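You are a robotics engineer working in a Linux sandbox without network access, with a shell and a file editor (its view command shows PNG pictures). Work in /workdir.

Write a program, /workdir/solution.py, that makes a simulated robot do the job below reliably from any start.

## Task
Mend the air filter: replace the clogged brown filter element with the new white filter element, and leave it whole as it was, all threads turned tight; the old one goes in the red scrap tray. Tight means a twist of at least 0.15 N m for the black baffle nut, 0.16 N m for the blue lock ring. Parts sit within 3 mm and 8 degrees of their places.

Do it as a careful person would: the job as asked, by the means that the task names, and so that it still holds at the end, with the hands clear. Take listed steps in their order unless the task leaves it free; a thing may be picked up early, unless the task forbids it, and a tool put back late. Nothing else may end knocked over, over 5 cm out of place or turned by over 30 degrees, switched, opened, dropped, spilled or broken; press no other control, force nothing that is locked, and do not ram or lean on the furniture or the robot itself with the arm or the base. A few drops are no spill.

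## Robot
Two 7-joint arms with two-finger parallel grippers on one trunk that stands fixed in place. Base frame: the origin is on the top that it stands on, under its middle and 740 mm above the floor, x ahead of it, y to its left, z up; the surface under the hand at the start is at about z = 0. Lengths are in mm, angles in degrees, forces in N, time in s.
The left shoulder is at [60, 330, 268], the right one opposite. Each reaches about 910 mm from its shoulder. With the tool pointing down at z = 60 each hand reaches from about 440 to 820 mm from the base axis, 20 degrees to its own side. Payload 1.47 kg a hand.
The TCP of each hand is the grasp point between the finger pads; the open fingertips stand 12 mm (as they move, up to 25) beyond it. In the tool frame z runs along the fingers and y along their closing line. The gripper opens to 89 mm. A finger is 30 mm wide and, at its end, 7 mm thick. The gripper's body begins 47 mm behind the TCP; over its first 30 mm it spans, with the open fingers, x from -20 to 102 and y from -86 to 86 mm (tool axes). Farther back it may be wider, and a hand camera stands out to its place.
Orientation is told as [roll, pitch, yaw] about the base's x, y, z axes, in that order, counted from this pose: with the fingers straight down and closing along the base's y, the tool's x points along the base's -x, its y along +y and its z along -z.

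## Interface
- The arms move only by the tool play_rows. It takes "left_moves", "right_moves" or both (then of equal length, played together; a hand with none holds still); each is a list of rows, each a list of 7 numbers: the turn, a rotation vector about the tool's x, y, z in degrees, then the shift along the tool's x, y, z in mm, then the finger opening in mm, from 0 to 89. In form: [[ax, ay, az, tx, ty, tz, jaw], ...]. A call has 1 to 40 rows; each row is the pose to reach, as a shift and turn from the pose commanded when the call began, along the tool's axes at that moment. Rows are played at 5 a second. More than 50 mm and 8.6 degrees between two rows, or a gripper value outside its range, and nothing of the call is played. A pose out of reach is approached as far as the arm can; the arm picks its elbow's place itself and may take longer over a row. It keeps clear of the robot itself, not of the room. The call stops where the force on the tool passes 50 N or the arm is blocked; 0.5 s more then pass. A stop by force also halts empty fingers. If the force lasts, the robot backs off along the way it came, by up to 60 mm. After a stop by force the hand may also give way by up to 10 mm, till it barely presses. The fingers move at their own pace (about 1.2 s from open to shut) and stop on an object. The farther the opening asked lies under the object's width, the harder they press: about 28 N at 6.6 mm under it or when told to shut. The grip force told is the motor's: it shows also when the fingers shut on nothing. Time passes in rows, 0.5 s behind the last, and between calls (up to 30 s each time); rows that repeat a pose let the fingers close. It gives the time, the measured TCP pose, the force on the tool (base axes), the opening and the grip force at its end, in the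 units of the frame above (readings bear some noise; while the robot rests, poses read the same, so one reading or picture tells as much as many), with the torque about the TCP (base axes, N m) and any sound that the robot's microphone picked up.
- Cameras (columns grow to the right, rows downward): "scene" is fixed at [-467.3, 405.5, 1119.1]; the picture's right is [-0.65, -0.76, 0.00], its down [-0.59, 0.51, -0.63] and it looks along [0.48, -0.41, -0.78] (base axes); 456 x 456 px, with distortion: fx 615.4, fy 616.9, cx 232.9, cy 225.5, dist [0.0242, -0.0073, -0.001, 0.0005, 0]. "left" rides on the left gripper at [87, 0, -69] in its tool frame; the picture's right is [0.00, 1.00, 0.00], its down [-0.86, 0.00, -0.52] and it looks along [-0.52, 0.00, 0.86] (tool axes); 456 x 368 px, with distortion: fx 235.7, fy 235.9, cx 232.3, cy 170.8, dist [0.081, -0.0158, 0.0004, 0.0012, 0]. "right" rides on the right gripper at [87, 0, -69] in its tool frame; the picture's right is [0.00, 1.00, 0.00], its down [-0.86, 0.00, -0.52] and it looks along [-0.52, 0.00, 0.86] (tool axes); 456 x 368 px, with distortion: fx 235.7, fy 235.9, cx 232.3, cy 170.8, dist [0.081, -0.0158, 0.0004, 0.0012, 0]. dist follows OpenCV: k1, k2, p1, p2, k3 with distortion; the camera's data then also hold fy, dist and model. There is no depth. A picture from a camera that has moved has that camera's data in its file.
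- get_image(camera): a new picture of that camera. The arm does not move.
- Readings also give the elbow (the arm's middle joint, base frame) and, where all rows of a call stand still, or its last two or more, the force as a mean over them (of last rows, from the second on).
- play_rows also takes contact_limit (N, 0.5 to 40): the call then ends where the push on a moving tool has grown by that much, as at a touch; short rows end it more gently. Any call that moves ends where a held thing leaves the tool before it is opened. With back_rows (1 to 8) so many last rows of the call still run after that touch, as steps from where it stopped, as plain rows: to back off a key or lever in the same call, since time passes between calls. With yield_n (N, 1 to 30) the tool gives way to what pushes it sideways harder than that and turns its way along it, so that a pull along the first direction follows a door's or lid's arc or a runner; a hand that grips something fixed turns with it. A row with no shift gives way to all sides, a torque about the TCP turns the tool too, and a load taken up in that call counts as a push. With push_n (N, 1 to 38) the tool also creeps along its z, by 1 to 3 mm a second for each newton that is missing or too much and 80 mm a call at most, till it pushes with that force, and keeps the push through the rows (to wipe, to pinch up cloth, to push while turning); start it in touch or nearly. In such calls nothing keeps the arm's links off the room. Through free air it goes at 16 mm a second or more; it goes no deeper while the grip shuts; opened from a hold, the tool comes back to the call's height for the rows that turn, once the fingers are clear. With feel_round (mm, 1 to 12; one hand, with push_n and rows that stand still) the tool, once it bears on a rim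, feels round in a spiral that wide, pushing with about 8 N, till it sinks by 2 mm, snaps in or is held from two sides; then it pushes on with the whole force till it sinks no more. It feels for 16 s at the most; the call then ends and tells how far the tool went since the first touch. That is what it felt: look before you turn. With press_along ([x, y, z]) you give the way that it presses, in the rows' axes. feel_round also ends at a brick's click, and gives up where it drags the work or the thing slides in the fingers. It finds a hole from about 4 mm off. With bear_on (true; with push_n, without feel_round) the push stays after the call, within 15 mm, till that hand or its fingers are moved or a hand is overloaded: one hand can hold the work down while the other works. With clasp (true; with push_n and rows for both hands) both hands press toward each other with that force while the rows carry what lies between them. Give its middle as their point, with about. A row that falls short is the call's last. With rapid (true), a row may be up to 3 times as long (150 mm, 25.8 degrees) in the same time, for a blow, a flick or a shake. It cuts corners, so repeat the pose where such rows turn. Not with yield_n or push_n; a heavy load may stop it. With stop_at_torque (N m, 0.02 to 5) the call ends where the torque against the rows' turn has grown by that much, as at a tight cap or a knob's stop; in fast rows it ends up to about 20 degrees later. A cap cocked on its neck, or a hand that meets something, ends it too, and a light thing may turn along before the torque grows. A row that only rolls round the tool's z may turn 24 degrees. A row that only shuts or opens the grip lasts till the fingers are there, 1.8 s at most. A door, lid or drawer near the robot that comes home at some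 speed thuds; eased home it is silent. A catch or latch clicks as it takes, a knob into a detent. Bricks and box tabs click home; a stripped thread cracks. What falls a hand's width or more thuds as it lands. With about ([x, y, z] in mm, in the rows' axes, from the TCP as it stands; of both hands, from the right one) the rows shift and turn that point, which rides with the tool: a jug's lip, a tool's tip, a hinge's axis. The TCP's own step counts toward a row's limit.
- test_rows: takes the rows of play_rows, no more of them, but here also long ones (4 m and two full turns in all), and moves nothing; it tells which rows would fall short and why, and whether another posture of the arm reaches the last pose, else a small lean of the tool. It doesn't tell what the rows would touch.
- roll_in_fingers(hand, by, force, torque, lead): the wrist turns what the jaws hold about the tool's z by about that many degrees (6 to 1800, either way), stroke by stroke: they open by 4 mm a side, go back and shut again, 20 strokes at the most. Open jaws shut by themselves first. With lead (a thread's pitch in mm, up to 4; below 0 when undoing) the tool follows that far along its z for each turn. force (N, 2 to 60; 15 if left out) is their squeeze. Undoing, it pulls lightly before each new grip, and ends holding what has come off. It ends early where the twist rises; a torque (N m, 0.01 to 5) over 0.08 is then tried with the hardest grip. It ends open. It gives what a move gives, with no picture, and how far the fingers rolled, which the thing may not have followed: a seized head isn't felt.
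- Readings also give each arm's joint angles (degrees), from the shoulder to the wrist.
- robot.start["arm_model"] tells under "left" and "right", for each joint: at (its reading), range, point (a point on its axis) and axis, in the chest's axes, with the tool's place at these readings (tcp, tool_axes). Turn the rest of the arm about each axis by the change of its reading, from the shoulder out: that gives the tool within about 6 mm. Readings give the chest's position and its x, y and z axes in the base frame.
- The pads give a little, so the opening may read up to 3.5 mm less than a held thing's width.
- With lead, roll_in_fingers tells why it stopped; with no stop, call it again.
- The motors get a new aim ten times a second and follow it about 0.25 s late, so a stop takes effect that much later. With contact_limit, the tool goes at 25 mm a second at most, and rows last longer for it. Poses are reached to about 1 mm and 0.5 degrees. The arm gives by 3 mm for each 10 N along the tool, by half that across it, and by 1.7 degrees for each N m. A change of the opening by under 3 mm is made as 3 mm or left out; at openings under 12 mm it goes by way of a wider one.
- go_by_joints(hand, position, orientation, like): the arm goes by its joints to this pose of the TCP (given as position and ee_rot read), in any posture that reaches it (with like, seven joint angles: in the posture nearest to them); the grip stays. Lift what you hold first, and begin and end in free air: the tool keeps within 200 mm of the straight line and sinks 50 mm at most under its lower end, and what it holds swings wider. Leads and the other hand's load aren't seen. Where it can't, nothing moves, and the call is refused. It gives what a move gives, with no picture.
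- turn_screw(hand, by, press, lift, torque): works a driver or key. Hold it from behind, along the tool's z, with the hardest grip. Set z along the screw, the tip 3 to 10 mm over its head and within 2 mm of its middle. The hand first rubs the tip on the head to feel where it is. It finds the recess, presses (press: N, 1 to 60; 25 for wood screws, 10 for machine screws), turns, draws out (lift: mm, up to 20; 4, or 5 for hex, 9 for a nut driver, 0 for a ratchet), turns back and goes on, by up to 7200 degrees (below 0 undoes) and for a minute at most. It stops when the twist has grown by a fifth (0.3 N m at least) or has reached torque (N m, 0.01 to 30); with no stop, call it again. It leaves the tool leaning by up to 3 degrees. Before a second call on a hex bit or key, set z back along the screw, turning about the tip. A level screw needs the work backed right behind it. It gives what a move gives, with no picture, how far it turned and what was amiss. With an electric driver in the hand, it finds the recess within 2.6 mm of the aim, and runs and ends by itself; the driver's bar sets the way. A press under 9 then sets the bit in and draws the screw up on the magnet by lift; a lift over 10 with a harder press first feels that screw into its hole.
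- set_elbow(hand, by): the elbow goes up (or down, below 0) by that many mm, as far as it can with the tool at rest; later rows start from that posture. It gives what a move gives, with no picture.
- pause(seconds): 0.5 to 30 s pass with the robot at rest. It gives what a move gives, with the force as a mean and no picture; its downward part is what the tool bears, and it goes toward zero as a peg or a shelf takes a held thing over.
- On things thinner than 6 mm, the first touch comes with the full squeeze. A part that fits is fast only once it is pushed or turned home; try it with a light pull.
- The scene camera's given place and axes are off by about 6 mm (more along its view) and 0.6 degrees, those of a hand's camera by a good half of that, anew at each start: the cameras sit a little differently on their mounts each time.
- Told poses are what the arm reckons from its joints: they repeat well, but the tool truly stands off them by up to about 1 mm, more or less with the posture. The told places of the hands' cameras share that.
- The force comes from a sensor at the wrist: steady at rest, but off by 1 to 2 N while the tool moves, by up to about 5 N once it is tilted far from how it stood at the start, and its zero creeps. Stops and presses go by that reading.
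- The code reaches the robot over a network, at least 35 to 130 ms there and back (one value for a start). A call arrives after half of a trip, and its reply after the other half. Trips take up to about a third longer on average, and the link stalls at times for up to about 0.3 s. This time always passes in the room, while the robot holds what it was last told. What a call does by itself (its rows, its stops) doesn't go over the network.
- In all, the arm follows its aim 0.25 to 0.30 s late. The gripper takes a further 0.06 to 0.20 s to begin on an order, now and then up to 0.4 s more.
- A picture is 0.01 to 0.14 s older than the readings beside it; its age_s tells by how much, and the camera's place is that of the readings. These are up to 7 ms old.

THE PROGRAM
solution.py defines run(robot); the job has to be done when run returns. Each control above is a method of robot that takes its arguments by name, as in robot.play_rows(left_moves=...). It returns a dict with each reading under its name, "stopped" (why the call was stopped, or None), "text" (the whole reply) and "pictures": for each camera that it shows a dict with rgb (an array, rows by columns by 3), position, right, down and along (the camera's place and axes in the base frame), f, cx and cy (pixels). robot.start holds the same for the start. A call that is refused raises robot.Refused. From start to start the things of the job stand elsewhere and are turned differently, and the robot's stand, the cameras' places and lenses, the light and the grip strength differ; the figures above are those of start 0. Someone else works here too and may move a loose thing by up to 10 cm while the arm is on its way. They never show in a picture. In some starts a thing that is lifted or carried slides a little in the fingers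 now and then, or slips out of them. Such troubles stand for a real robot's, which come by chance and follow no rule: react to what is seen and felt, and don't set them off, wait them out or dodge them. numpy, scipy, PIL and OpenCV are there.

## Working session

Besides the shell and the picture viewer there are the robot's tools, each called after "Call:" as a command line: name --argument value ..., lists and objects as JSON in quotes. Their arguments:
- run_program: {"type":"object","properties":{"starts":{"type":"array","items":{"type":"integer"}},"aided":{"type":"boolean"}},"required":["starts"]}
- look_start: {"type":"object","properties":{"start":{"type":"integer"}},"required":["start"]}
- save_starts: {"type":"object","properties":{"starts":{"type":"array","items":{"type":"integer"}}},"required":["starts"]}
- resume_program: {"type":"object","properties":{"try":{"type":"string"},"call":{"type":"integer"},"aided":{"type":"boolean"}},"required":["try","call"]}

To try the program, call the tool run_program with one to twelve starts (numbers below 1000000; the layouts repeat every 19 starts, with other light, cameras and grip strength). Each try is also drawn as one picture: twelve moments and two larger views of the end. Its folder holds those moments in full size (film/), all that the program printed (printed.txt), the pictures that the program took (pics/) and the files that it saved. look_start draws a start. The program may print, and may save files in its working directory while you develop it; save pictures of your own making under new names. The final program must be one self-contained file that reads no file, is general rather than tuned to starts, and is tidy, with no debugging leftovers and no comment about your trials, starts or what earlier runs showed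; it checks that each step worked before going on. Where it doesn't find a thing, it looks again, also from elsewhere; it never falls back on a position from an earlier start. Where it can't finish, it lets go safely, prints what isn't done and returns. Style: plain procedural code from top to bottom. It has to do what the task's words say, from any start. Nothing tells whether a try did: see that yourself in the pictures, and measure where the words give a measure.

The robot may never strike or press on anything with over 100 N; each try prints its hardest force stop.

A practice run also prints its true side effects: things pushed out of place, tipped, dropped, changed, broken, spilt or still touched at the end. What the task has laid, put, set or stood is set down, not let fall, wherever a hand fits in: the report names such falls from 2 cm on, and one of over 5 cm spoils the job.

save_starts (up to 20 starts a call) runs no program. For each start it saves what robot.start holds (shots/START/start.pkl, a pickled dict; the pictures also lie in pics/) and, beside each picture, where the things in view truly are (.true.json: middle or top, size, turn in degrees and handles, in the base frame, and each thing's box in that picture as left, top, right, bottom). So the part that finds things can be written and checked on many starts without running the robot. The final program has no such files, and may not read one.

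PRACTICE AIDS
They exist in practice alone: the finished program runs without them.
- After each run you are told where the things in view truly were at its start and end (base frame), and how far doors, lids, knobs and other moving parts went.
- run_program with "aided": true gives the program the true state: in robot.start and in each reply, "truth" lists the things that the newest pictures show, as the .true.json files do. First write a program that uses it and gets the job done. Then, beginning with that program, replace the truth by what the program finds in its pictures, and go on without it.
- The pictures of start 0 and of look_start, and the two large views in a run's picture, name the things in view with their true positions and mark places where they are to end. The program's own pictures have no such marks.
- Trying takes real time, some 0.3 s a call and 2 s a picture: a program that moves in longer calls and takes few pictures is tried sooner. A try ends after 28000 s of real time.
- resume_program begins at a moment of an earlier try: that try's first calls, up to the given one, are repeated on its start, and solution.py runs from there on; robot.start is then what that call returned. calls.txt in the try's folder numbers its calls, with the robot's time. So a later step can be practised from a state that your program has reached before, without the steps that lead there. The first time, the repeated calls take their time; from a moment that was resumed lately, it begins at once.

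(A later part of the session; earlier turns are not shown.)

```bash
cd /workdir && sed -n 420,760p dev/main.py
```

```text
def tones_against(rgb, bare):
    """Brightness, warmth and greenness against the table nearby, which cancels light and colour cast."""
    weight = cv2.GaussianBlur(bare, (0, 0), 20)[..., None]
    usual = np.median(rgb[bare > 0] if bare.any() else rgb[:, 0], 0)
    table = (cv2.GaussianBlur(rgb * bare[..., None], (0, 0), 20) + 0.01 * usual) / (weight + 0.01)
    mix = np.float32([[1 / 3, 1, -0.5], [1 / 3, 0, 1], [1 / 3, -1, -0.5]])
    return np.log((rgb + 10) / (table + 10)) @ mix


def tone_mask(view, tone):
    return ((view.tones > tone[0]) & (view.tones < tone[1])).all(2).astype(np.float32)


def mount_view(view, mount):
    """Corrects the camera's told place by the shift and turn that it has on its mount."""
    view.eye = view.told_eye + view.told_axes @ mount[:3]
    view.axes = view.told_axes @ Rotation.from_rotvec(mount[3:], degrees=True).as_matrix()
    return view


def project(view, points):
    local = (points - view.eye) @ view.axes
    x, y = np.moveaxis(np.clip(local[..., :2] / np.maximum(local[..., 2:], 1), -1.3, 1.3), -1, 0)
    k1, k2, p1, p2, k3 = view.dist
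    r2 = x * x + y * y
    gain = 1 + r2 * (k1 + r2 * (k2 + r2 * k3))
    bent = np.stack([x * gain + 2 * p1 * x * y + p2 * (r2 + 2 * x * x),
                     y * gain + 2 * p2 * x * y + p1 * (r2 + 2 * y * y)], -1)
    return bent * np.diag(view.matrix)[:2] + view.matrix[:2, 2]


def back_project(view, pixels, height):
    flat = cv2.undistortPoints(np.reshape(pixels, (-1, 1, 2)).astype(float), view.matrix, view.dist)[:, 0]
    rays = np.column_stack([flat, np.ones(len(flat))]) @ view.axes.T
    points = view.eye + rays * ((height - view.eye[2]) / np.minimum(rays[:, 2:], -0.05))
    return points.reshape(np.shape(pixels)[:-1] + (3,))


def sample(image, pixels):
    flat = pixels.reshape(-1, pixels.shape[-2], 2).astype(np.float32)
    return cv2.remap(image, flat, None, cv2.INTER_LINEAR, borderValue=0).reshape(pixels.shape[:-1] + image.shape[2:])


# ------------------------------------------------------------------------------------------------ fitting outlines

def outline(section, foot, axis, eye):
    """Points and tangents of the edges that a round part shows to the eye."""
    eye = eye - foot + [0.01, 0.02, 0.03]
    side = unit(eye - axis * (eye @ axis))
    frame = np.array([side, np.cross(axis, side), axis])
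    eye = frame @ eye
    corners = np.array(section, float)
    runs = np.roll(corners, -1, 0) - corners
    normals = unit(runs)[:, ::-1] * [1, -1]
    points, tangents = [], []
    for (r, z), run, normal, before in zip(corners, runs, normals, np.roll(normals, 1, 0)):
        cos, sin, _ = circle(1, int(12 + 2.4 * r)).T
        facing = [n[0] * (eye[0] * cos - r) + n[1] * (eye[2] - z) > 0 for n in (normal, before)]
        rim = (facing[0] | facing[1] if normal @ before < 0.5 else facing[0] ^ facing[1]) & (r > 0)
        points.append(np.column_stack([r * cos, r * sin, z + 0 * cos])[rim])
        tangents.append(np.column_stack([-sin, cos, 0 * cos])[rim])
        cos = (r - normal[1] * (eye[2] - z) / max(normal[0], 1e-6)) / eye[0]
        if normal[0] > 0 and abs(cos) < 1:
            count = int(np.hypot(*run) / 2.5) + 1
            radii, heights = ([r, z] + run * (np.arange(count)[:, None] + 0.5) / count).T
            for sin in np.sqrt(1 - cos * cos) * np.array([-1, 1]):
                points.append(np.column_stack([radii * cos, radii * sin, heights]))
                tangents.append(np.tile(unit(np.array([run[0] * cos, run[0] * sin, run[1]])), (count, 1)))
    points, tangents = np.vstack(points), np.vstack(tangents)
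    solid = cv2.fillPoly(np.zeros((700, 200), np.uint8), [np.int32(np.round(corners * 5 + [0, 100]))], 1)
    solid = cv2.erode(solid, np.ones((3, 3), np.uint8))
    rays = points + unit(eye - points) * np.arange(1.0, 90.0)[:, None, None]
    hidden = sample(solid, np.dstack([np.hypot(rays[..., 0], rays[..., 1]) * 5, rays[..., 2] * 5 + 100])).any(0)
    return points[~hidden] @ frame + foot, tangents[~hidden] @ frame


def image_normals(view, points, tangents):
    step = unit(project(view, points + 0.3 * tangents) - project(view, points))
    return step[..., ::-1] * [1, -1]


def edge_strength(view, pixels, normals):
    """How much the picture changes across and along an expected edge."""
    slope_x, slope_y = (sample(slope, pixels) for slope in view.slopes)
    nx, ny = normals[..., :1], normals[..., 1:]
    return (np.linalg.norm(slope_x * nx + slope_y * ny, axis=-1), np.linalg.norm(slope_x * ny - slope_y * nx, axis=-1))


def edge_score(view, points, tangents, shifts=np.zeros((1, 3))):
    """For each shift of an outline, from 0 to 1, how well it lies on the picture's edges."""
    across, along = edge_strength(view, project(view, points + shifts[:, None]), image_normals(view, points, tangents))
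    clean = np.maximum(across - along, 0)
    return (clean / (clean + 0.025)).mean(1)


def match_edges(view, points, tangents, reach=2.0):
    """For each outline point the nearby edge of the picture: its pixel, its normal and a weight."""
    pixels, normals = project(view, points), image_normals(view, points, tangents)
    steps = np.arange(-reach, reach + 0.01, 0.25)
    across, along = edge_strength(view, pixels + steps[:, None, None] * normals, normals)
    best, top = across.argmax(0), across.max(0)
    crest = np.maximum(across - 0.8 * top, 0)
    offsets = steps @ crest / (crest.sum(0) + 1e-9)
    clean = np.maximum(top - along[best, np.arange(len(best))], 0)
    weights = clean / (clean + 0.03) * (best > 0) * (best < len(steps) - 1)
    return pixels + offsets[:, None] * normals, normals, weights


def edge_errors(view, points, match):
    pixels, normals, weights = match
    return ((project(view, points) - pixels) * normals).sum(1) * weights


def fit_outline(view, section, foot, axis, shifts, turns=()):
    """Fits a part to the picture. It may move along the shifts and turn about the turns (rotation vectors),
    each as long as is likely. Returns its foot, its axis and the edge score."""
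    shifts, turns = np.reshape(shifts, (-1, 3)), np.reshape(turns, (-1, 3))
    points, tangents = outline(section, foot, axis, view.eye)

    def placed(amounts):
        turn = Rotation.from_rotvec(amounts[len(shifts):] @ turns, degrees=True).as_matrix()
        return (points - foot) @ turn.T + foot + amounts[:len(shifts)] @ shifts, tangents @ turn.T, turn

    amounts = np.zeros(len(shifts) + len(turns))
    for reach in (3.0, 2.0, 1.75):
        match = match_edges(view, *placed(amounts)[:2], reach)
        amounts = least_squares(lambda a: np.append(edge_errors(view, placed(a)[0], match), 0.5 * a), amounts,
                                loss="soft_l1", f_scale=0.4).x
    points, tangents, turn = placed(amounts)
    return foot + amounts[:len(shifts)] @ shifts, turn @ axis, edge_score(view, points, tangents)[0]


def best_shift(view, section, foot, axis, shifts):
    """The foot, shifted to where the outline lies best."""
    return foot + shifts[edge_score(view, *outline(section, foot, axis, view.eye), shifts).argmax()]


def section_of(part, height):
    """The part's section when its foot is that high: the lock ring hangs down as far as it can."""
    if part is not GUARD:
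        return part.section
    return guard_section(np.clip(height, 0, 4 if job.ring_loose and abs(height - GUARD.seat) < 4 else 8))


# ------------------------------------------------------------------------------------------------ finding things

def fit_standing(view, part, foot, reach):
    """The foot of the part if it stands within reach of the given one, and its edge score."""
    section = section_of(part, foot[2])
    foot = best_shift(view, section, foot, UP, square_grid(reach, 1))
    foot, _, score = fit_outline(view, section, foot, UP, 3 * np.eye(3)[:2])
    return (foot if score > 0.42 else None), score


def spot_part(view, part, floor, near=None, within=np.inf, apron=None):
    """The foot of the part where it stands upright at that height in the picture, or None.
    With an apron, there has to be bare table at that distance from it."""
    radius, height = part.patch
    rows, columns = view.bare.shape
    centres = back_project(view, np.dstack(np.meshgrid(np.arange(0, columns, 2), np.arange(0, rows, 2))), floor + height)
    mask = tone_mask(view, part.tone)
    inner, outer = (sample(mask, project(view, centres + circle(r)[:, None, None])).mean(0)
                    for r in (radius, 1.3 * radius + 9))
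    colour = cv2.GaussianBlur(inner - outer, (0, 0), 0.7)
    peaks = (colour > 0.2) & (colour >= cv2.dilate(colour, np.ones((7, 7), np.uint8)))
    if near is not None:
        peaks &= apart(centres, near) < within
    feet = centres[peaks][np.argsort(-colour[peaks])] - height * UP
    if apron:
        feet = [foot for foot in feet if sample(view.bare, project(view, at(foot, 0) + circle(apron, 24))).mean() > 0.25]
    return max([(None, 0)] + [fit_standing(view, part, foot, 7) for foot in feet[:6]], key=lambda fit: fit[1])[0]


def spot_tray(view):
    """The middle of the tray's floor, or None unless the picture shows its whole rim."""
    mask = cv2.morphologyEx(tone_mask(view, TRAY_TONE).astype(np.uint8), cv2.MORPH_CLOSE, np.ones((5, 5), np.uint8))
    for contour in cv2.findContours(mask, cv2.RETR_EXTERNAL, cv2.CHAIN_APPROX_NONE)[0]:
        middle, size, _ = cv2.minAreaRect(back_project(view, contour[:, 0], TRAY_RIM)[:, :2].astype(np.float32))
        excess = np.sort(size) - TRAY_SIZE
        inside = contour.min() > 1 and (contour.max(0) < np.array(mask.shape[::-1]) - 2).all()
        if inside and excess.min() > -10 and excess.max() < 28:
            return at(middle, TRAY_FLOOR)
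    return None


def map_clutter(views):
    """Maps the distance to whatever stands on the table besides the robot and the job's things."""
    free = np.any([sample(view.bare, project(view, MAP_POINTS)) > 0.5 for view in views], 0)
    known = [(job.axis, 105), (job.tray, 100), (job.places[NEW.name], 45)] + [(body, 120) for body in ROBOT_BODIES]
    for place, radius in known:
        free |= apart(MAP_POINTS, place) < radius
    free |= MAP_POINTS[..., 0] < 110
    free = cv2.morphologyEx(free.astype(np.uint8), cv2.MORPH_CLOSE, np.ones((3, 3), np.uint8))
    job.room = MAP_CELL * (cv2.distanceTransform(free, cv2.DIST_L2, 5) - cv2.distanceTransform(1 - free, cv2.DIST_L2, 5))


def survey():
    """Looks over the table from high up till it has found the filter, the new element and the tray."""
    views = []
    for pose in SURVEY_POSES + FURTHER_POSES:
        travel(np.array(pose, float))
        view = look()
        views.append(view)
        if job.axis is None:
            job.axis = spot_part(view, GUARD, GUARD.seat, apron=90)
        if job.places[NEW.name] is None:
            job.places[NEW.name] = spot_part(view, NEW, 0, apron=32)
        if job.tray is None:
            job.tray = spot_tray(view)
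        missing = [name for name, place in (("filter", job.axis), (NEW.name, job.places[NEW.name]), ("tray", job.tray))
                   if place is None]
        if not missing and len(views) >= len(SURVEY_POSES):
            map_clutter(views)
            set_filter_axis(job.axis)
            return
    raise Trouble("I cannot find the " + " or the ".join(missing))


def set_filter_axis(place):
    job.axis = at(place, 0)
    for part in (GUARD, BOWL, NUT, OLD):
        job.places[part.name] = at(place, part.seat)


def calibrate():
    """Looks at the filter from all round, and fits its axis together with the camera's error on its mount."""
    section, foot = guard_section(8), at(job.axis, GUARD.seat)
    views, matches = [], []
    for pose in ((0, 0, 200, 262, 0), (0, 0, 172, WORK_YAW, 0), (0, 0, 200, 180, 0), (40, 40, 230, 100, 0),
                 (40, 0, 185, 60, 30), (40, 0, 230, 0, 30)):
        travel(pose + pose_of(job.axis, 0))
        view = look()
        seen = best_shift(view, section, foot, UP, square_grid(16, 1))
        points, tangents = outline(section, seen, UP, view.eye)
        views.append(view)
        matches.append((points - seen, match_edges(view, points, tangents)))

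    def errors(guess):
        misses = [edge_errors(mount_view(view, guess[:6]), points + foot + [*guess[6:], 0], match)
                  for view, (points, match) in zip(views, matches)]
        return np.concatenate([guess[:3] / 8, guess[3:6] / 0.8, *misses])

    guess = np.zeros(8)
    for _ in range(3):
        guess = least_squares(errors, guess, loss="soft_l1", f_scale=0.4).x
        seen = foot + [*guess[6:], 0]
        outlines = [outline(section, seen, UP, mount_view(view, guess[:6]).eye) for view in views]
        matches = [(points - seen, match_edges(view, points, tangents, 1.75))
                   for view, (points, tangents) in zip(views, outlines)]
    if np.median([edge_score(view, *edges)[0] for view, edges in zip(views, outlines)]) < 0.5:
        raise Trouble("the close views of the filter do not agree")
    job.mount = guess[:6]
    set_filter_axis(seen)


def overlook(place, height):
    """A pose at that height above the place, turned so that the hand has room."""
    poses = np.array([pose_of(at(place, height), yaw) for yaw in range(0, 270, 15)])
    costs = np.maximum(25 - clearance(poses, job.jaw), 0) + 0.03 * abs(poses[:, 3] - job.pose[3])
    return poses[best_pose(poses, costs)]


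def search(spot, near, height):
    """Looks from above the place, and then from further off, till spot(view) finds its thing."""
    for pose in [None, None] + SURVEY_POSES + FURTHER_POSES:
        try:
            travel(overlook(near, height) if pose is None else np.array(pose, float))
        except NoWay:
            continue
        height += 50
        place = spot(look())
        if place is not None:
            return place
    return None


# ------------------------------------------------------------------------------------------------ taking parts

def holding_pose(foot, yaw):
    """The pose in which the held part stands upright with its foot there."""
    return pose_of(foot - tool_axes(yaw, job.held.pitch) @ job.held.foot, yaw, job.held.pitch)


def held_foot():
    position, axes = read_pose()
    return position + axes @ job.held.foot


def opening_for(part):
    return max(part.width + 20, 2 * part.radius + 10)


def grip_pose(part, foot):
    """The pose for taking the part there that leaves the hand enough room."""
    if on_filter(part):
        return pose_of(foot + part.grip * UP, WORK_YAW)
    poses = np.array([pose_of(foot + (part.grip - 12) * UP - 12 * tool_axes(yaw, pitch)[:, 2], yaw, pitch)
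                      for yaw in range(0, 270, 15) for pitch in ((0,) if part is NUT else (0, -15, -25))])
    gaps = np.min([clearance(raised(poses, up), opening_for(part), part) for up in (0, 30, 60)], 0)
    costs = np.maximum(18 - gaps, 0) + 0.02 * abs(poses[:, 3] - WORK_YAW) + 0.5 * abs(poses[:, 4])
    return poses[best_pose(poses, costs)]


def find_again(part):
    near = job.last_known[part.name]
    place = search(lambda view: spot_part(view, part, 0, near, 400, apron=part.radius + 20), near, 260)
    if place is None:
        raise Trouble(f"I cannot find the {part.name}")
    job.places[part.name] = place


def hover_over(part):
    """Brings the open hand over the part and centres it there. Returns the pose for the grip."""
    for _ in range(5):
        if job.places[part.name] is None:
            find_again(part)
        foot = job.last_known[part.name] = job.places[part.name]
        pose = grip_pose(part, foot)
        above = part.height + 42 - part.grip
        set_jaw(opening_for(part))
        travel(raised(pose, above))
        if on_filter(part):
            move(raised(pose, above - 5))
            return pose
        seen = fit_standing(look(), part, foot, 16)[0]
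        if seen is not None:
            move(raised(pose, above - 5) + pose_of(seen - foot, 0))
            seen = fit_standing(look(), part, seen, 2)[0]
        job.places[part.name] = seen
        if seen is not None:
            return pose + pose_of(seen - foot, 0)
    raise Trouble(f"the {part.name} does not stay where I see it")


def pick_up(part):
    pose = hover_over(part)
    foot, seated = job.places[part.name], on_filter(part)
    if feel(pose, 5, 5) or not squeeze(part.width):
        set_jaw(opening_for(part))
```

```bash
cd /workdir && sed -n 760,1040p dev/main.py; cat mk.sh mkexp.sh; cat dev/shim.py
```

```text
        set_jaw(opening_for(part))
        move(raised(job.pose, 60), 15)
        raise Trouble(f"the fingers did not get hold of the {part.name}")
    position, axes = read_pose()
    job.held = Record(part=part, foot=(foot - position) @ axes * [1, 0, 1], pitch=pose[4], bias=0.0)
    job.held.bias = seen_slide()
    job.places[part.name] = None
    job.tried_poses = []
    if seated:
        job.seats.setdefault(part.section_name, held_foot())
    if feel(raised(pose, (part.entry - foot[2] if seated else 10) + 5), 5, 10):
        follow(line(job.pose, pose, 5))
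        let_go()
        if seated and part.thread:
            unscrew(part.thread, part.thread.turns, part.thread.turns + 1)
        raise Trouble(f"the {part.name} did not come off")


def seen_slide():
    """How far a picture shows the held part to be further out along the fingers than was thought."""
    view, held = look(), job.held
    foot, axis = view.position + view.tool @ held.foot, view.tool @ tool_axes(0, held.pitch).T @ UP
    section = section_of(held.part, foot[2])
    _, across, along = view.tool.T
    seen = best_shift(view, section, foot, axis, np.arange(-10, slack(held.part), 0.5)[:, None] * along)
    seen, _, score = fit_outline(view, section, seen, axis, [0.5 * across, 3 * along])
    return (seen - foot) @ along - held.bias if score > 0.35 else 0.0


def check_grip():
    """Allows for it where the held part has slid between the fingers."""
    slide = seen_slide()
    if abs(slide) > 0.8:
        job.held.foot[2] += slide


# ------------------------------------------------------------------------------------------------ placing parts

def let_go():
    """Opens the fingers and draws them up off the part. Returns where its foot was."""
    part, foot = job.held.part, held_foot()
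    job.held = None
    job.places[part.name] = job.last_known[part.name] = foot
    set_jaw(opening_for(part))
    move(raised(job.pose, part.height + 42 - part.grip), 10)
    return foot


def lower_onto(floor, yaw):
    """Lowers the held part till it stands on the floor point."""
    travel(holding_pose(floor + slack(job.held.part) * UP, yaw))
    check_grip()
    touched = feel(holding_pose(floor - 10 * UP, yaw), 1.5, 3)
    if not touched or held_foot()[2] > floor[2] + 11:
        move(raised(job.pose, 30), 10)
        raise Trouble(f"the {job.held.part.name} did not come down where I expected")


def free_spot(part):
    """A pose for standing the held part on bare table near the filter, clear of the work still to come."""
    feet = np.array([(x, y, 0) for x in range(140, 480, 15) for y in range(-130, 330, 15)], float)
    things = obstacles()
    gaps = np.minimum((apart(feet[:, None], things) - things[:, 2]).min(1), room_at(feet)) - part.radius
    cost = 0.1 * apart(feet, job.axis) + 2 * np.maximum(45 - gaps, 0) + 0.3 * np.maximum(340 - apart(feet, LEFT_SHOULDER), 0)
    for place, distance in ((job.axis, 150), (job.tray, 140), (job.places[NEW.name], 130)):
        if place is not None:
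            cost += np.maximum(distance - apart(feet, place), 0) * part.height / 60
    poses = np.vstack([holding_pose(np.zeros(3), yaw) + np.pad(feet, ((0, 0), (0, 2))) for yaw in (WORK_YAW, 265, 180)])
    cost = np.tile(cost, 3) + 2 * np.maximum(25 - clearance(poses, opening_for(part)), 0) + 0.1 * abs(poses[:, 3] - WORK_YAW)
    best = best_pose(poses, cost)
    return feet[best % len(feet)], poses[best, 3]


def set_aside(part):
    foot, yaw = free_spot(part)
    lower_onto(foot, yaw)
    let_go()
    seen = job.places[part.name] = fit_standing(look(), part, foot, 10)[0]
    if seen is None:
        raise Trouble(f"the {part.name} does not stand where I put it")


def put_in_tray(part):
    job.tray = search(spot_tray, job.tray, 225)
    if job.tray is None:
        raise Trouble("I cannot find the tray")
    poses = np.array([holding_pose(job.tray, yaw) for yaw in range(0, 270, 15)])
    cost = np.maximum(25 - clearance(poses, opening_for(part), part), 0) + 0.02 * abs(poses[:, 3] - job.pose[3])
    job.tried_poses = []
    yaw = poses[best_pose(poses, cost), 3]
    lower_onto(job.tray, yaw)
    let_go()
    look()


def seen_height(part):
    """The height of the part's foot on the filter's axis as a picture shows it, or None."""
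    view, foot = look(), at(job.axis, part.seat)
    section = section_of(part, part.seat)
    foot = best_shift(view, section, foot, UP, np.arange(-8, 14, 0.5)[:, None] * UP)
    foot, _, score = fit_outline(view, section, foot, UP, np.diag([0.3, 0.5, 3]))
    return foot[2] if score > 0.38 else None


def insert(part):
    """Lowers the held part into its seat. Each time it bears on a rim, the place of the touch and the
    sideways push tell more about where the way in lies."""
    seat = at(job.seats[part.section_name], part.seat)
    travel(holding_pose(at(seat, part.entry + slack(part)), WORK_YAW))
    check_grip()
    rest = read_force()
    offsets = square_grid(6, 0.25)
    belief = 1 / (1 + (offsets ** 2).sum(1) / 1.5) ** 2
    lets_in = apart(offsets[:, None], offsets) < 0.9
    rim, near_home = part.entry, 0
    for _ in range(16):
        aim = seat + offsets[(lets_in @ belief).argmax()]
        move(holding_pose(at(aim, held_foot()[2] - 1), WORK_YAW))
        feel(holding_pose(aim - 8 * UP, WORK_YAW), 1.2, 3)
        push = (read_force() - rest) * [1, 1, 0]
        check_grip()
        foot = held_foot()
        near_home += foot[2] < part.seat + 4
        if foot[2] < part.seat + 1.3 or near_home == 3:
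            let_go()
            seen_height(part)
            return
        towards = offsets - (at(foot, part.seat) - seat)
        if foot[2] < rim - 8:
            rim = foot[2]
            belief = np.sqrt(belief / belief.max()) / (1 + (towards ** 2).sum(1) / 3) ** 2
        belief = belief * (1.1 - np.exp(-(apart(towards, (0, 0)) / 0.9) ** 4))
        belief = belief * np.exp(min(np.linalg.norm(push), 2) * unit(towards) @ unit(push))
        move(raised(job.pose, 6), 3)
    raise Trouble(f"the {part.name} does not go into its seat")


def transfer(part, deliver):
    """Takes the part from wherever it is and delivers it; tries again after a trouble."""
    job.tried_poses = []
    for attempt in range(1, 4):
        try:
            if not job.held:
                pick_up(part)
            deliver(part)
            return
        except Trouble as trouble:
            if attempt == 3:
                raise
            print(f"Trying again: {trouble}.")


# ------------------------------------------------------------------------------------------------ threads

def thread_pose(thread, yaw, undone):
    """The pose that grips a thread's part when that is undone by so many degrees."""
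    height = thread.height + thread.lead * np.clip(undone / 360, 0, thread.turns)
    return pose_of(at(job.axis, height) + thread.offset * direction(yaw), yaw, thread.pitch)


def thread_arc(thread, yaws, undone, turn=7.5):
    count = int(np.ceil(abs(yaws[1] - yaws[0]) / turn)) + 1
    return np.array([thread_pose(thread, *pair) for pair in zip(np.linspace(*yaws, count), np.linspace(*undone, count))])[1:]


def reach_for_thread(thread, yaw, undone):
    pose = thread_pose(thread, yaw, undone)
    travel(raised(pose, filter_top() + 45 - pose[2]))
    set_jaw(thread.width + 11)
    move(raised(job.pose, -5))
    if feel(pose, 5, 8):
        raise Trouble(f"the fingers do not get down to the {thread.name}")


def grip_thread(thread):
    if not squeeze(thread.width):
        raise Trouble(f"the fingers did not get hold of the {thread.name}")


def unscrew(thread, done, turns):
    """Undoes a thread's part, stroke by stroke, from so many turns done to so many turns."""
    low, high = thread.yaws
    undone = 360 * done
    reach_for_thread(thread, low, undone)
    while True:
        stroke = min(high - low, 360 * turns - undone)
        grip_thread(thread)
        follow(thread_arc(thread, (low, low + stroke), (undone, undone + stroke)), contact_limit=30)
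        undone += stroke
        set_jaw(thread.width + 11)
        if undone > 360 * turns - 1:
            break
        follow(thread_arc(thread, (job.pose[3], low - 0.01), (undone, undone)))
        track(0.3)
    move(raised(job.pose, filter_top() + 45 - job.pose[2]), 15)


def run_down(thread):
    """Turns the part on, stroke by stroke, till the twist rises. Returns how much of the thread is left."""
    low, high = thread.yaws
    undone = 360 * thread.turns
    reach_for_thread(thread, high, undone)
    while undone > -900:
        grip_thread(thread)
        way = thread_arc(thread, (high, low), (undone, undone - high + low), 7.5 if undone > 200 else 3.0)
        stopped = follow(raised(way, -0.5), stop_at_torque=thread.aim)
        undone -= high - job.pose[3]
        set_jaw(thread.width + 11)
        follow(thread_arc(thread, (job.pose[3], high + 0.01), (undone, undone)))
        track(0.3)
        if stopped:
            break
    return undone


def wrench(thread):
    """Turns the part on in small steps till the twist aimed at stands. Returns the highest twist at rest."""
    low, high = thread.yaws
    free, most = read_twist(), -ANY
    grip_thread(thread)
    for pose in thread_arc(thread, (high, low), (0, 0), 2.0):
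        follow(np.array([pose] * 3))
        most = max(most, read_twist())
        if most - free > thread.aim:
            break
    set_jaw(thread.width + 11)
    twist = most - max(free, read_twist())
    follow(thread_arc(thread, (job.pose[3], high + 0.01), (0, 0)))
    return twist


def tighten(thread):
    undone = run_down(thread)
    twist = 0
    for _ in range(5):
        if undone > 180 or twist > thread.needed + 0.05:
            break
        twist = max(twist, wrench(thread))
    move(raised(job.pose, filter_top() + 45 - job.pose[2]), 15)
    look()
    if undone > 180:
        raise Trouble(f"the {thread.name} jams before it is home")
    if twist < thread.needed + 0.02:
        raise Trouble(f"the {thread.name} does not get tight")
    print(f"The {thread.name} is tight at {twist:.2f} N m.")


# ------------------------------------------------------------------------------------------------ the job

def begin(robot):
    vars(job).clear()
    vars(job).update(robot=robot, reply=robot.start, pose=np.zeros(5), jaw=89.0, held=None, mount=np.zeros(6),
                     axis=None, tray=None, room=np.full(MAP_POINTS.shape[:2], 500.0), ring_loose=False,
                     places={part.name: None for part in (GUARD, BOWL, NUT, OLD, NEW)}, last_known={}, seats={},
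                     tried_poses=[])
    adopt_measured_pose()


def run(robot):
    begin(robot)
    try:
        put_right_arm_away()
        survey()
        calibrate()
        unscrew(RING_THREAD, 0, RING_THREAD.turns + 0.12)
        job.ring_loose = True
        transfer(GUARD, set_aside)
        transfer(BOWL, set_aside)
        unscrew(NUT_THREAD, 0, NUT_THREAD.turns + 0.15)
        transfer(NUT, set_aside)
        transfer(OLD, put_in_tray)
        transfer(NEW, insert)
        transfer(NUT, insert)
        tighten(NUT_THREAD)
        transfer(BOWL, insert)
        transfer(GUARD, insert)
        tighten(RING_THREAD)
        move(raised(job.pose, 80))
        print("Done.")
    except (Trouble, robot.Refused) as trouble:
        print(f"Not done: {trouble}.")
#!/bin/sh
cd /workdir; cat dev/main.py dev/shim.py > solution.py; python3 -m py_compile solution.py; python3 -m pyflakes dev/main.py 2>/dev/null
#!/bin/sh
cd /workdir; cat dev/main.py dev/shim.py $1 > solution.py; python3 -m py_compile solution.py


# ==== development shim ====
import pickle as _pickle, traceback as _tb
_D = Record(n=0, calls=0, depth=0, truth=None, log=None, stack=[])
np.set_printoptions(precision=2, suppress=True, linewidth=220)
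def _say(*a):
    print('  ' * len(_D.stack) + ' '.join(str(x) for x in a), file=_D.log, flush=True)
def _fmt(x):
    if isinstance(x, Record): return getattr(x, 'name', None) or (('view%d' % x.n) if hasattr(x, 'n') else '{' + ' '.join(k + '=' + _fmt(v) for k, v in vars(x).items()) + '}')
    if callable(x): return x.__name__
    if isinstance(x, (tuple, list)): return '(' + ', '.join(_fmt(y) for y in x) + ')' if len(x) < 7 else '[..]'
    if isinstance(x, np.ndarray) and x.size > 8: return 'arr'
    if isinstance(x, float): return '%.2f' % x
    return str(x)
_NAMES = {'bowl guard with the lock ring': 'guard', 'filter bowl': 'clear', 'baffle nut': 'nut', 'clogged element': 'brown', 'new element': 'white'}
def _truth(key):
    for t in _D.truth or []:
        if key in t['name']: return [t.get('centre'), t.get('tilt'), t.get('foot_top_z')]
_MODEL = {'left': {'at': [48.73, 4.29, 0.27, 94.34, -0.04, 81.35, -131.01], 'range': [[-175.0, 175.0], [-116.0, 118.0], [-175.0, 175.0], [-3.0, 181.0], [-175.0, 175.0], [-95.0, 178.0], [-175.0, 175.0]], 'point': [[60.0, 330.0, 0.0], [60.0, 330.0, 0.0], [74.5, 313.5, 292.2], [108.8, 274.0, 288.3], [338.6, 9.7, 313.5], [338.6, 9.7, 313.5], [388.5, -47.7, 216.5]], 'axis': [[0.0, 0.0, -1.0], [0.7516, 0.6596, 0.0], [-0.0494, 0.0563, -0.9972], [0.7547, 0.656, -0.0004], [-0.6486, 0.7462, 0.1502], [0.7548, 0.656, 0.0004], [-0.0005, -0.0001, 1.0]], 'slides': [False, False, False, False, False, False, False], 'tcp': [388.6, -47.7, 66.7], 'tool_axes': [[-1.0, 0.0003, -0.0005], [0.0003, 1.0, 0.0001], [0.0005, 0.0001, -1.0]]}, 'right': {'at': [-66.19, -20.6, 34.08, 109.85, 11.39, 87.49, 145.66], 'range': [[-175.0, 175.0], [-116.0, 118.0], [-175.0, 175.0], [-3.0, 181.0], [-175.0, 175.0], [-95.0, 178.0], [-175.0, 175.0]], 'point': [[60.0, -330.0, 0.0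], [60.0, -330.0, 0.0], [18.4, -235.7, 274.3], [61.7, -261.0, 289.6], [355.6, -443.4, 350.5], [355.6, -443.4, 350.5], [418.3, -486.3, 253.5]], 'axis': [[0.0, 0.0, 1.0], [0.9149, 0.4037, 0.0], [-0.1421, 0.322, 0.936], [0.5461, 0.8142, -0.1972], [0.8247, -0.5638, -0.0437], [0.5644, 0.8255, 0.0002], [0.0002, 0.0001, -1.0]], 'slides': [False, False, False, False, False, False, False], 'tcp': [418.4, -486.2, 103.7], 'tool_axes': [[-1.0, 0.0003, -0.0002], [0.0003, 1.0, 0.0001], [0.0002, 0.0001, -1.0]]}}
class _Proxy:
    def __init__(s, robot): s.r = robot; s.start = dict({'arm_model': _MODEL}, **robot.start); s.Refused = robot.Refused
    def __getattr__(s, name):
        def call(**kw):
            r = getattr(s.r, name)(**kw); _D.calls += 1
            if name == 'get_image':
                _D.n += 1; _D.truth = r.get('truth')
                _pickle.dump({'pic': r['pictures']['left'], 'r': {k: v for k, v in job.reply.items() if k not in ('pictures', 'truth')}, 'truth': _D.truth, 'mount': job.mount, 'axis': job.axis,
                              'held': job.held and dict(vars(job.held), part=job.held.part.name), 'stack': list(_D.stack), 'ring_loose': getattr(job, 'ring_loose', None)}, open('%03d_%s.pkl' % (_D.n, _D.stack[-1].split()[0] if _D.stack else ''), 'wb'))
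                _say('#%d picture %d' % (_D.calls, _D.n))
            elif name == 'test_rows':
                if 'every row is in reach' not in r['text']: _say('#%d test:' % _D.calls, r['text'][:160].replace('\n', ' '))
            else:
                extra = ' / '.join(l for l in r['text'].split('\n') if not l.startswith(('left_', 'right_', 'time_s', 'chest', 'left joints', 'right joints', 'head pan')))
                rows = kw.get('left_moves') or []
                _say('#%d' % _D.calls, name[:4], len(rows), 't', r['time_s'], r['left_position'], r['left_ee_rot'], 'F', r['left_contact_force'], 'T', r['left_torque'], 'w', r['left_gripper_width'], r['left_grasp_force'], 'E', r['left_elbow'], extra[:150])
            return r
        return call
def _wrap(name):
    f = globals().get(name)
    if f is None: return
    def g(*a, **k):
        _say('>', name, *[_fmt(x) for x in a]); _D.stack.append(name + ' ' + ' '.join(_fmt(x) for x in a if isinstance(x, Record) and hasattr(x, 'name')))
        try: r = f(*a, **k)
        except Trouble as e:
            _D.stack.pop(); _say('!', name, e); raise
        _D.stack.pop(); more = ''
        part = next((x for x in a if isinstance(x, Record) and hasattr(x, 'section')), job.held and job.held.part)
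        if name in ('spot_part', 'seen_slide', 'insert', 'put_in_tray', 'spot_lying', 'seen_height', 'fit_standing') and part: more = 'TRUTH %s' % _truth(_NAMES[part.name])
        if name == 'seen_slide': more += ' held %s %.1f foot %s' % (job.held.foot, job.held.pitch, held_foot())
        if name in ('spot_tray', 'put_in_tray'): more += ' TRAY %s' % _truth('tray')
        if name == 'tighten': more = 'TRUTH ring %s nut %s' % (_truth('ring'), _truth('nut'))
        if name == 'calibrate': more = 'axis %s mount %s TRUTH %s' % (job.axis, job.mount, _truth('ring'))
        if r is not None or more: _say('<', name, _fmt(part) if part else '', _fmt(r), more)
        return r
    g.__name__ = name; globals()[name] = g
for _n in ('survey calibrate unscrew tighten transfer pick_up hover_over grip_pose seen_slide find_again search spot_part spot_tray spot_lying free_spot set_aside put_in_tray insert lower_onto let_go travel stand_up seen_height locate fit_standing wrench run_down').split(): _wrap(_n)
_look = look
def look():
    v = _look(); v.n = _D.n; return v
_run = run
def run(robot):
    _D.log = open('log.txt', 'w'); _D.n = _D.calls = 0; _D.stack = []
    try: _run(_Proxy(robot))
    except Exception:
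        _say(_tb.format_exc()); print(_tb.format_exc()[-600:])
```

```bash
cd /workdir && cat dev/t13.py; cat dev/e3.py; cat dev/ov.py
```

```text
import sys,time; sys.path.insert(0,'/workdir/dev')
from ov import *
from multiprocessing import Pool
for p,t,m in ((GUARD,(96,),4),(BOWL,(92,),80),(NUT,(88,180),7),(OLD,(90,),18),(NEW,(90,),18)): p.tilts=t; p.mark=m
def foot_height(part,axis):
    r,h=np.array(section_of(part,0)).T
    return (r*np.hypot(*axis[:2])-h*axis[2]).max()
def fit_resting(view,part,foot,axis,reach,step=1):
    section=section_of(part,foot[2])
    foot=best_shift(view,section,foot,axis,square_grid(reach,step))
    return fit_outline(view,section,foot,axis,3*np.eye(3)[:2],[4*UP])
def tone_spots(view,part,near,height):
    grid=at(near,height)+np.dstack([*np.mgrid[-320:320:2,-320:320:2],np.zeros((320,320))])
    mask=sample(tone_mask(view,part.tone),project(view,grid))
    size=max(part.patch[0],5)/3
    blob=cv2.GaussianBlur(mask,(0,0),size)-cv2.GaussianBlur(mask,(0,0),3*size)
    table=cv2.GaussianBlur(sample(view.bare,project(view,grid*[1,1,0])),(0,0),12)
    peaks=(blob>0.1)&(blob>=cv2.dilate(blob,np.ones((9,9),np.uint8)))&(table>0.15)
    return grid[peaks][np.argsort(-(blob*np.sqrt(table))[peaks])][:4]
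def spot_fallen(view,part,near):
    guesses=[]
    shifts=square_grid(10,2)
    for spot in tone_spots(view,part,near,part.radius):
        for tilt in np.radians(part.tilts):
            for az in range(0,360 if tilt<3 else 1,12):
                axis=np.sin(tilt)*direction(az)+np.cos(tilt)*UP
                foot=at(spot-part.mark*axis,foot_height(part,axis))
                sc=edge_score(view,*outline(section_of(part,foot[2]),foot,axis,view.eye),shifts)
                guesses.append((sc.max(),foot+shifts[sc.argmax()],axis))
    guesses.sort(key=lambda g:-g[0])
    return sorted([fit_resting(view,part,f,a,2) for _,f,a in guesses[:6]],key=lambda g:-g[2])
def one(f):
    cv2.setNumThreads(1)
    v=load(f); nm=v.d['stack'][-1][6:]; part=PARTS[nm]; t=tr(v,KEY[nm]); job.ring_loose=True
    t0=time.time(); g=spot_fallen(v,part,v.position); dt=time.time()-t0
    up=[]
    import main
    def fs(view,part,foot,reach):
        r=fit_resting(view,part,foot,UP,reach); up.append(r); return r[0],r[2]
    main.fit_standing=fs; spot_part(v,part,0,v.position,400,apron=part.radius+20)
    up.sort(key=lambda g:-g[2]); allg=sorted(g+up,key=lambda g:-g[2])
    s='%s %s %-6s'%(f.split('/')[-2][9:],f.split('/')[-1][:9],KEY[nm])
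    if not allg: return s+' NONE truth %s'%(t and (t['centre'],t['tilt'])),None
    foot,axis,sc=allg[0]; c=foot+axis*part.height/2; tilt=np.degrees(np.arccos(np.clip(axis[2],-1,1)))
    err=np.linalg.norm(c-t['centre']) if t else 999
    tt=t and (t['tilt'] if part not in (OLD,NEW) else min(t['tilt'],180-t['tilt']))
    ok=t and err<6 and abs(tilt-tt)<15
    other=[x[2] for x in allg if np.linalg.norm(x[0]+x[1]*part.height/2-c)>12 or abs(x[1]@axis)<0.8 or (x[1]@axis<0 and part not in (OLD,NEW))]
    return s+' %s sc %.2f other %.2f err %.1f tilt %d/%s t %.1f'%('ok ' if ok else 'BAD',sc,max(other+[0]),err,tilt,t and t['tilt'],dt),(None if ok else overlay(v,outline(section_of(part,foot[2]),foot,axis,v.eye)[0],sc=2,half=50))
if __name__=='__main__':
    fs=sorted(glob.glob('/workdir/runs/033_start*/*%s*.pkl'%sys.argv[1]))
    with Pool(8) as P: R=P.map(one,fs)
    R.sort(key=lambda r:r[0].split()[2])
    for r in R: print(r[0])
    ims=[r[1] for r in R if r[1] is not None]
    if ims: sheet(ims,6)
def drop(part):
    rng=_D.rng
    foot,yaw=free_spot(part)
    travel(raised(job.pose,filter_top()+part.grip+8*(part is GUARD)+slack(part)-job.pose[2]))
    goal=holding_pose(foot,yaw) if part is not NEW else holding_pose(job.axis,yaw); goal[2]=job.pose[2]
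    f=rng.uniform(0.3,0.9) if part is not NEW else rng.uniform(0,0.7)
    a=job.pose+(goal-job.pose)*f; b=a+(goal-job.pose)*60/np.linalg.norm((goal-job.pose)[:3])
    swing_to(a); job.held=None; job.jaw=part.width+3
    follow(line(job.pose,b,rng.choice([6,10,16])))
    where=job.position; set_jaw(opening_for(part)); job.tried_poses=[]
    _D.stack.append('dropA '+part.name)
    travel(overlook(where,260)); look(); _D.stack.pop()
    t=[t for t in _D.truth if _NAMES[part.name] in t['name']]
    if not t:
        t=[t for t in job.robot.r.get_image(camera='scene')['truth'] if _NAMES[part.name] in t['name']]
    ring=[t for t in _D.truth if 'ring' in t['name']] if part is GUARD else []
    print(part.name[:10],where.round(),[{k:v for k,v in x.items() if k not in('name','size')} for x in t+ring])
    if t:
        c=np.array(t[0]['centre'])
        try:
            _D.stack.append('dropB '+part.name); travel(overlook(c,190)); look(); travel(overlook(c,150)); look()
        except NoWay: pass
        _D.stack.pop()
        job.places[part.name]=at(c,0) if apart(c,job.axis)>10 else None
def _run(robot):
    begin(robot); _D.rng=np.random.default_rng(int(abs(robot.start['left_position'][0]*10)))
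    put_right_arm_away(); survey(); calibrate()
    unscrew(RING_THREAD, 0, RING_THREAD.turns + 0.12); job.ring_loose = True
    for part in (GUARD,BOWL,NUT,OLD,NEW):
        if part is NUT: unscrew(NUT_THREAD, 0, NUT_THREAD.turns + 0.15)
        pick_up(part); drop(part)
import sys,pickle,glob,numpy as np,cv2
sys.path.insert(0,'/workdir/dev')
from PIL import Image
import main
from main import *
np.set_printoptions(precision=2,suppress=True,linewidth=200)
job.ring_loose=False
def load(f,mount=None):
    d=pickle.load(open(sorted(glob.glob(f))[0],'rb')); v=mount_view(make_view(d['pic']),d.get('mount',np.zeros(6)) if mount is None else mount); v.raw=d['pic']['rgb']; v.truth=d['truth']; v.r=d['r']; v.d=d
    job.reply=d['r']; v.position,v.tool=read_pose(); return v
def tr(v,name):
    for t in v.truth or []:
        if name in t['name']: return t
def overlay(v,pts,sc=4,half=60,centre=None):
    px=project(v,pts); c=(px.mean(0) if centre is None else np.array(centre)).astype(int)
    im=Image.fromarray(v.raw).crop((c[0]-half,c[1]-half,c[0]+half,c[1]+half)).point(lambda x:int(255*(x/255)**0.7)).resize((2*half*sc,2*half*sc),Image.BICUBIC)
    a=np.array(im)
    for p in (px-c+half+.5)*sc-.5: cv2.circle(a,tuple(int(round(x)) for x in p),1,(255,0,0),-1)
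    return a
def sheet(ims,cols,out='/tmp/m.png'):
    h=max(i.shape[0] for i in ims); w=max(i.shape[1] for i in ims); W=np.zeros((h*((len(ims)+cols-1)//cols),w*cols,3),np.uint8)
    for k,i in enumerate(ims): W[k//cols*h:k//cols*h+i.shape[0],k%cols*w:k%cols*w+i.shape[1]]=i
    Image.fromarray(W).save(out)
PARTS={p.name:p for p in (GUARD,BOWL,NUT,OLD,NEW)}
KEY={GUARD.name:'guard',BOWL.name:'clear',NUT.name:'nut',OLD.name:'brown',NEW.name:'white'}
def held_of(v):
    h=v.d['held']; part=PARTS[h['part']]; foot=v.position+v.tool@h['foot']; axis=v.tool@tool_axes(0,h['pitch']).T@UP; job.ring_loose=v.d['ring_loose']
    return part,foot,axis
```

```bash
cd /workdir && cp dev/main.py solution.py && cp dev/main.py dev/main_v2.py && python3 -m py_compile solution.py
```

```text
(no output)
```

Call:
run_program --starts '[40,41,42,43]'

```text
start 40: the program ran to its end; ended at 1079 s after 556 calls; force stops 0; side effects: none; picture: runs/034_start40/film.png
truly, at the start (base frame, mm): new white filter element middle [274.0, 62.0, 18.0], turned -33.0 degrees; clear filter bowl middle [140.0, -120.0, 95.0], turned -90.0 degrees; grey bowl guard middle [140.0, -120.0, 90.0], turned -90.0 degrees; black baffle nut middle [140.0, -120.0, 95.0], turned -90.0 degrees; blue lock ring middle [140.0, -120.0, 61.0], turned -90.0 degrees; scrap top [386.0, 202.0, 4.0], turned -121.0 degrees; red scrap tray middle [386.0, 202.0, 18.0], turned -121.0 degrees; leaflet middle [406.0, -255.0, 133.0], turned -75.0 degrees; foam crash pad middle [480.0, 400.0, 10.0], turned -89.0 degrees
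truly, at the end (base frame, mm): clear filter bowl middle [140.0, -120.0, 95.0], turned -90.0 degrees; grey bowl guard middle [139.0, -120.0, 90.0], turned -90.0 degrees; black baffle nut middle [140.0, -120.0, 95.0], turned -157.0 degrees; blue lock ring middle [140.0, -120.0, 61.0], turned -46.0 degrees; clogged brown filter element middle [387.0, 202.0, 22.0], turned -90.0 degrees; scrap top [386.0, 202.0, 4.0], turned -121.0 degrees; leaflet middle [406.0, -255.0, 133.0], turned -75.0 degrees
The baffle nut is tight at 0.33 N m.
The lock ring is tight at 0.47 N m.
Done.

start 41: the program ran to its end; ended at 1033 s after 538 calls; force stops 0; side effects: none; picture: runs/034_start41/film.png
truly, at the start (base frame, mm): new white filter element middle [117.0, -51.0, 18.0], turned -118.0 degrees; clear filter bowl middle [190.0, -170.0, 95.0], turned -90.0 degrees; grey bowl guard middle [190.0, -170.0, 90.0], turned -90.0 degrees; black baffle nut middle [190.0, -170.0, 95.0], turned -90.0 degrees; blue lock ring middle [190.0, -170.0, 61.0], turned -90.0 degrees; scrap top [279.0, 116.0, 4.0], turned 158.0 degrees; leaflet middle [474.0, -180.0, 133.0], turned -89.0 degrees; red scrap tray middle [279.0, 116.0, 18.0], turned 158.0 degrees; foam crash pad middle [530.0, 350.0, 10.0], turned -89.0 degrees
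truly, at the end (base frame, mm): clear filter bowl middle [190.0, -170.0, 95.0], turned -90.0 degrees; grey bowl guard middle [190.0, -170.0, 90.0], turned -64.0 degrees; black baffle nut middle [190.0, -170.0, 95.0], turned 21.0 degrees; blue lock ring middle [190.0, -170.0, 61.0], turned -19.0 degrees; clogged brown filter element middle [279.0, 117.0, 22.0], turned -91.0 degrees; scrap top [279.0, 116.0, 4.0], turned 158.0 degrees; leaflet middle [474.0, -180.0, 133.0], turned -89.0 degrees; red scrap tray middle [279.0, 116.0, 18.0], turned 158.0 degrees
The baffle nut is tight at 0.30 N m.
The lock ring is tight at 0.45 N m.
Done.

start 42: the program ran to its end; ended at 232 s after 129 calls; force stops 0; side effects: none; picture: runs/034_start42/film.png
truly, at the start (base frame, mm): new white filter element middle [228.0, -177.0, 18.0], turned -44.0 degrees; clear filter bowl middle [140.0, -120.0, 95.0], turned -90.0 degrees; grey bowl guard middle [140.0, -120.0, 90.0], turned -90.0 degrees; black baffle nut middle [140.0, -120.0, 95.0], turned -90.0 degrees; blue lock ring middle [140.0, -120.0, 61.0], turned -90.0 degrees; scrap top [419.0, 114.0, 4.0], turned -69.0 degrees; leaflet middle [412.0, -233.0, 133.0], turned -103.0 degrees; red scrap tray middle [419.0, 114.0, 18.0], turned -69.0 degrees
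truly, at the end (base frame, mm): new white filter element middle [228.0, -177.0, 18.0], turned -44.0 degrees; clear filter bowl middle [140.0, -121.0, 95.0], turned -89.0 degrees; grey bowl guard middle [140.0, -121.0, 90.0], turned -77.0 degrees; black baffle nut middle [140.0, -120.0, 95.0], turned -90.0 degrees; blue lock ring middle [140.0, -120.0, 65.0], turned -33.0 degrees; scrap top [419.0, 114.0, 4.0], turned -69.0 degrees; red scrap tray middle [419.0, 114.0, 18.0], turned -69.0 degrees; foam crash pad middle [480.0, 400.0, 10.0], turned -89.0 degrees; leaflet middle [412.0, -233.0, 133.0], turned -103.0 degrees
Trying again: the bowl guard with the lock ring slipped out of the fingers.
Trying again: [ 315. -394.  180.  255.  -15.] is out of reach.
Not done: the hand cannot get to [ 311. -397.   51.].

start 43: the program ran to its end; ended at 1032 s after 537 calls; force stops 0; side effects: none; picture: runs/034_start43/film.png
truly, at the start (base frame, mm): new white filter element middle [102.0, -40.0, 18.0], turned -137.0 degrees; clear filter bowl middle [140.0, -170.0, 95.0], turned -90.0 degrees; grey bowl guard middle [140.0, -170.0, 90.0], turned -90.0 degrees; black baffle nut middle [140.0, -170.0, 95.0], turned -90.0 degrees; blue lock ring middle [140.0, -170.0, 61.0], turned -90.0 degrees; scrap top [288.0, -123.0, 4.0], turned 88.0 degrees; leaflet middle [479.0, -188.0, 133.0], turned -95.0 degrees; red scrap tray middle [288.0, -123.0, 18.0], turned 88.0 degrees
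truly, at the end (base frame, mm): clear filter bowl middle [140.0, -170.0, 95.0], turned -90.0 degrees; grey bowl guard middle [140.0, -170.0, 90.0], turned -90.0 degrees; black baffle nut middle [140.0, -170.0, 95.0], turned 18.0 degrees; blue lock ring middle [140.0, -170.0, 61.0], turned -48.0 degrees; red scrap tray middle [288.0, -123.0, 18.0], turned 88.0 degrees; leaflet middle [479.0, -188.0, 133.0], turned -95.0 degrees
The baffle nut is tight at 0.31 N m.
The lock ring is tight at 0.41 N m.
Done.
```

```bash
cd /workdir && ls runs/034_start42 runs/034_start42/pics | head -60; sed -n '100,129p' runs/034_start42/calls.txt | cut -c1-260
```

```text
runs/034_start42:
calls.txt
film
film.png
pics
printed.txt
solution.py

runs/034_start42/pics:
000_left.json
000_left.png
000_right.json
000_right.png
000_scene.json
000_scene.png
006_left.json
006_left.png
010_left.json
010_left.png
013_left.json
013_left.png
020_left.json
020_left.png
023_left.json
023_left.png
027_left.json
027_left.png
029_left.json
029_left.png
033_left.json
033_left.png
036_left.json
036_left.png
111_left.json
111_left.png
115_left.json
115_left.png
117_left.json
117_left.png
123_left.json
123_left.png
100 172.7 s go_by_joints
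101 173.8 s go_by_joints
102 175.2 s go_by_joints
103 176.6 s go_by_joints
104 179.1 s go_by_joints
105 182.2 s go_by_joints
106 184.3 s go_by_joints
107 186.6 s go_by_joints
108 189.0 s go_by_joints
109 190.5 s go_by_joints
110 191.8 s go_by_joints
111 193.1 s go_by_joints
112 194.5 s go_by_joints
113 196.8 s go_by_joints
114 200.0 s go_by_joints
115 203.4 s go_by_joints
116 205.8 s go_by_joints
117 207.2 s go_by_joints
118 208.5 s go_by_joints
119 209.8 s go_by_joints
120 211.2 s go_by_joints
121 213.5 s go_by_joints
122 216.6 s go_by_joints
123 220.0 s go_by_joints
124 222.2 s go_by_joints
125 223.6 s go_by_joints
126 224.9 s go_by_joints
127 226.8 s go_by_joints
128 229.0 s go_by_joints
129 232.2 s go_by_joints
```

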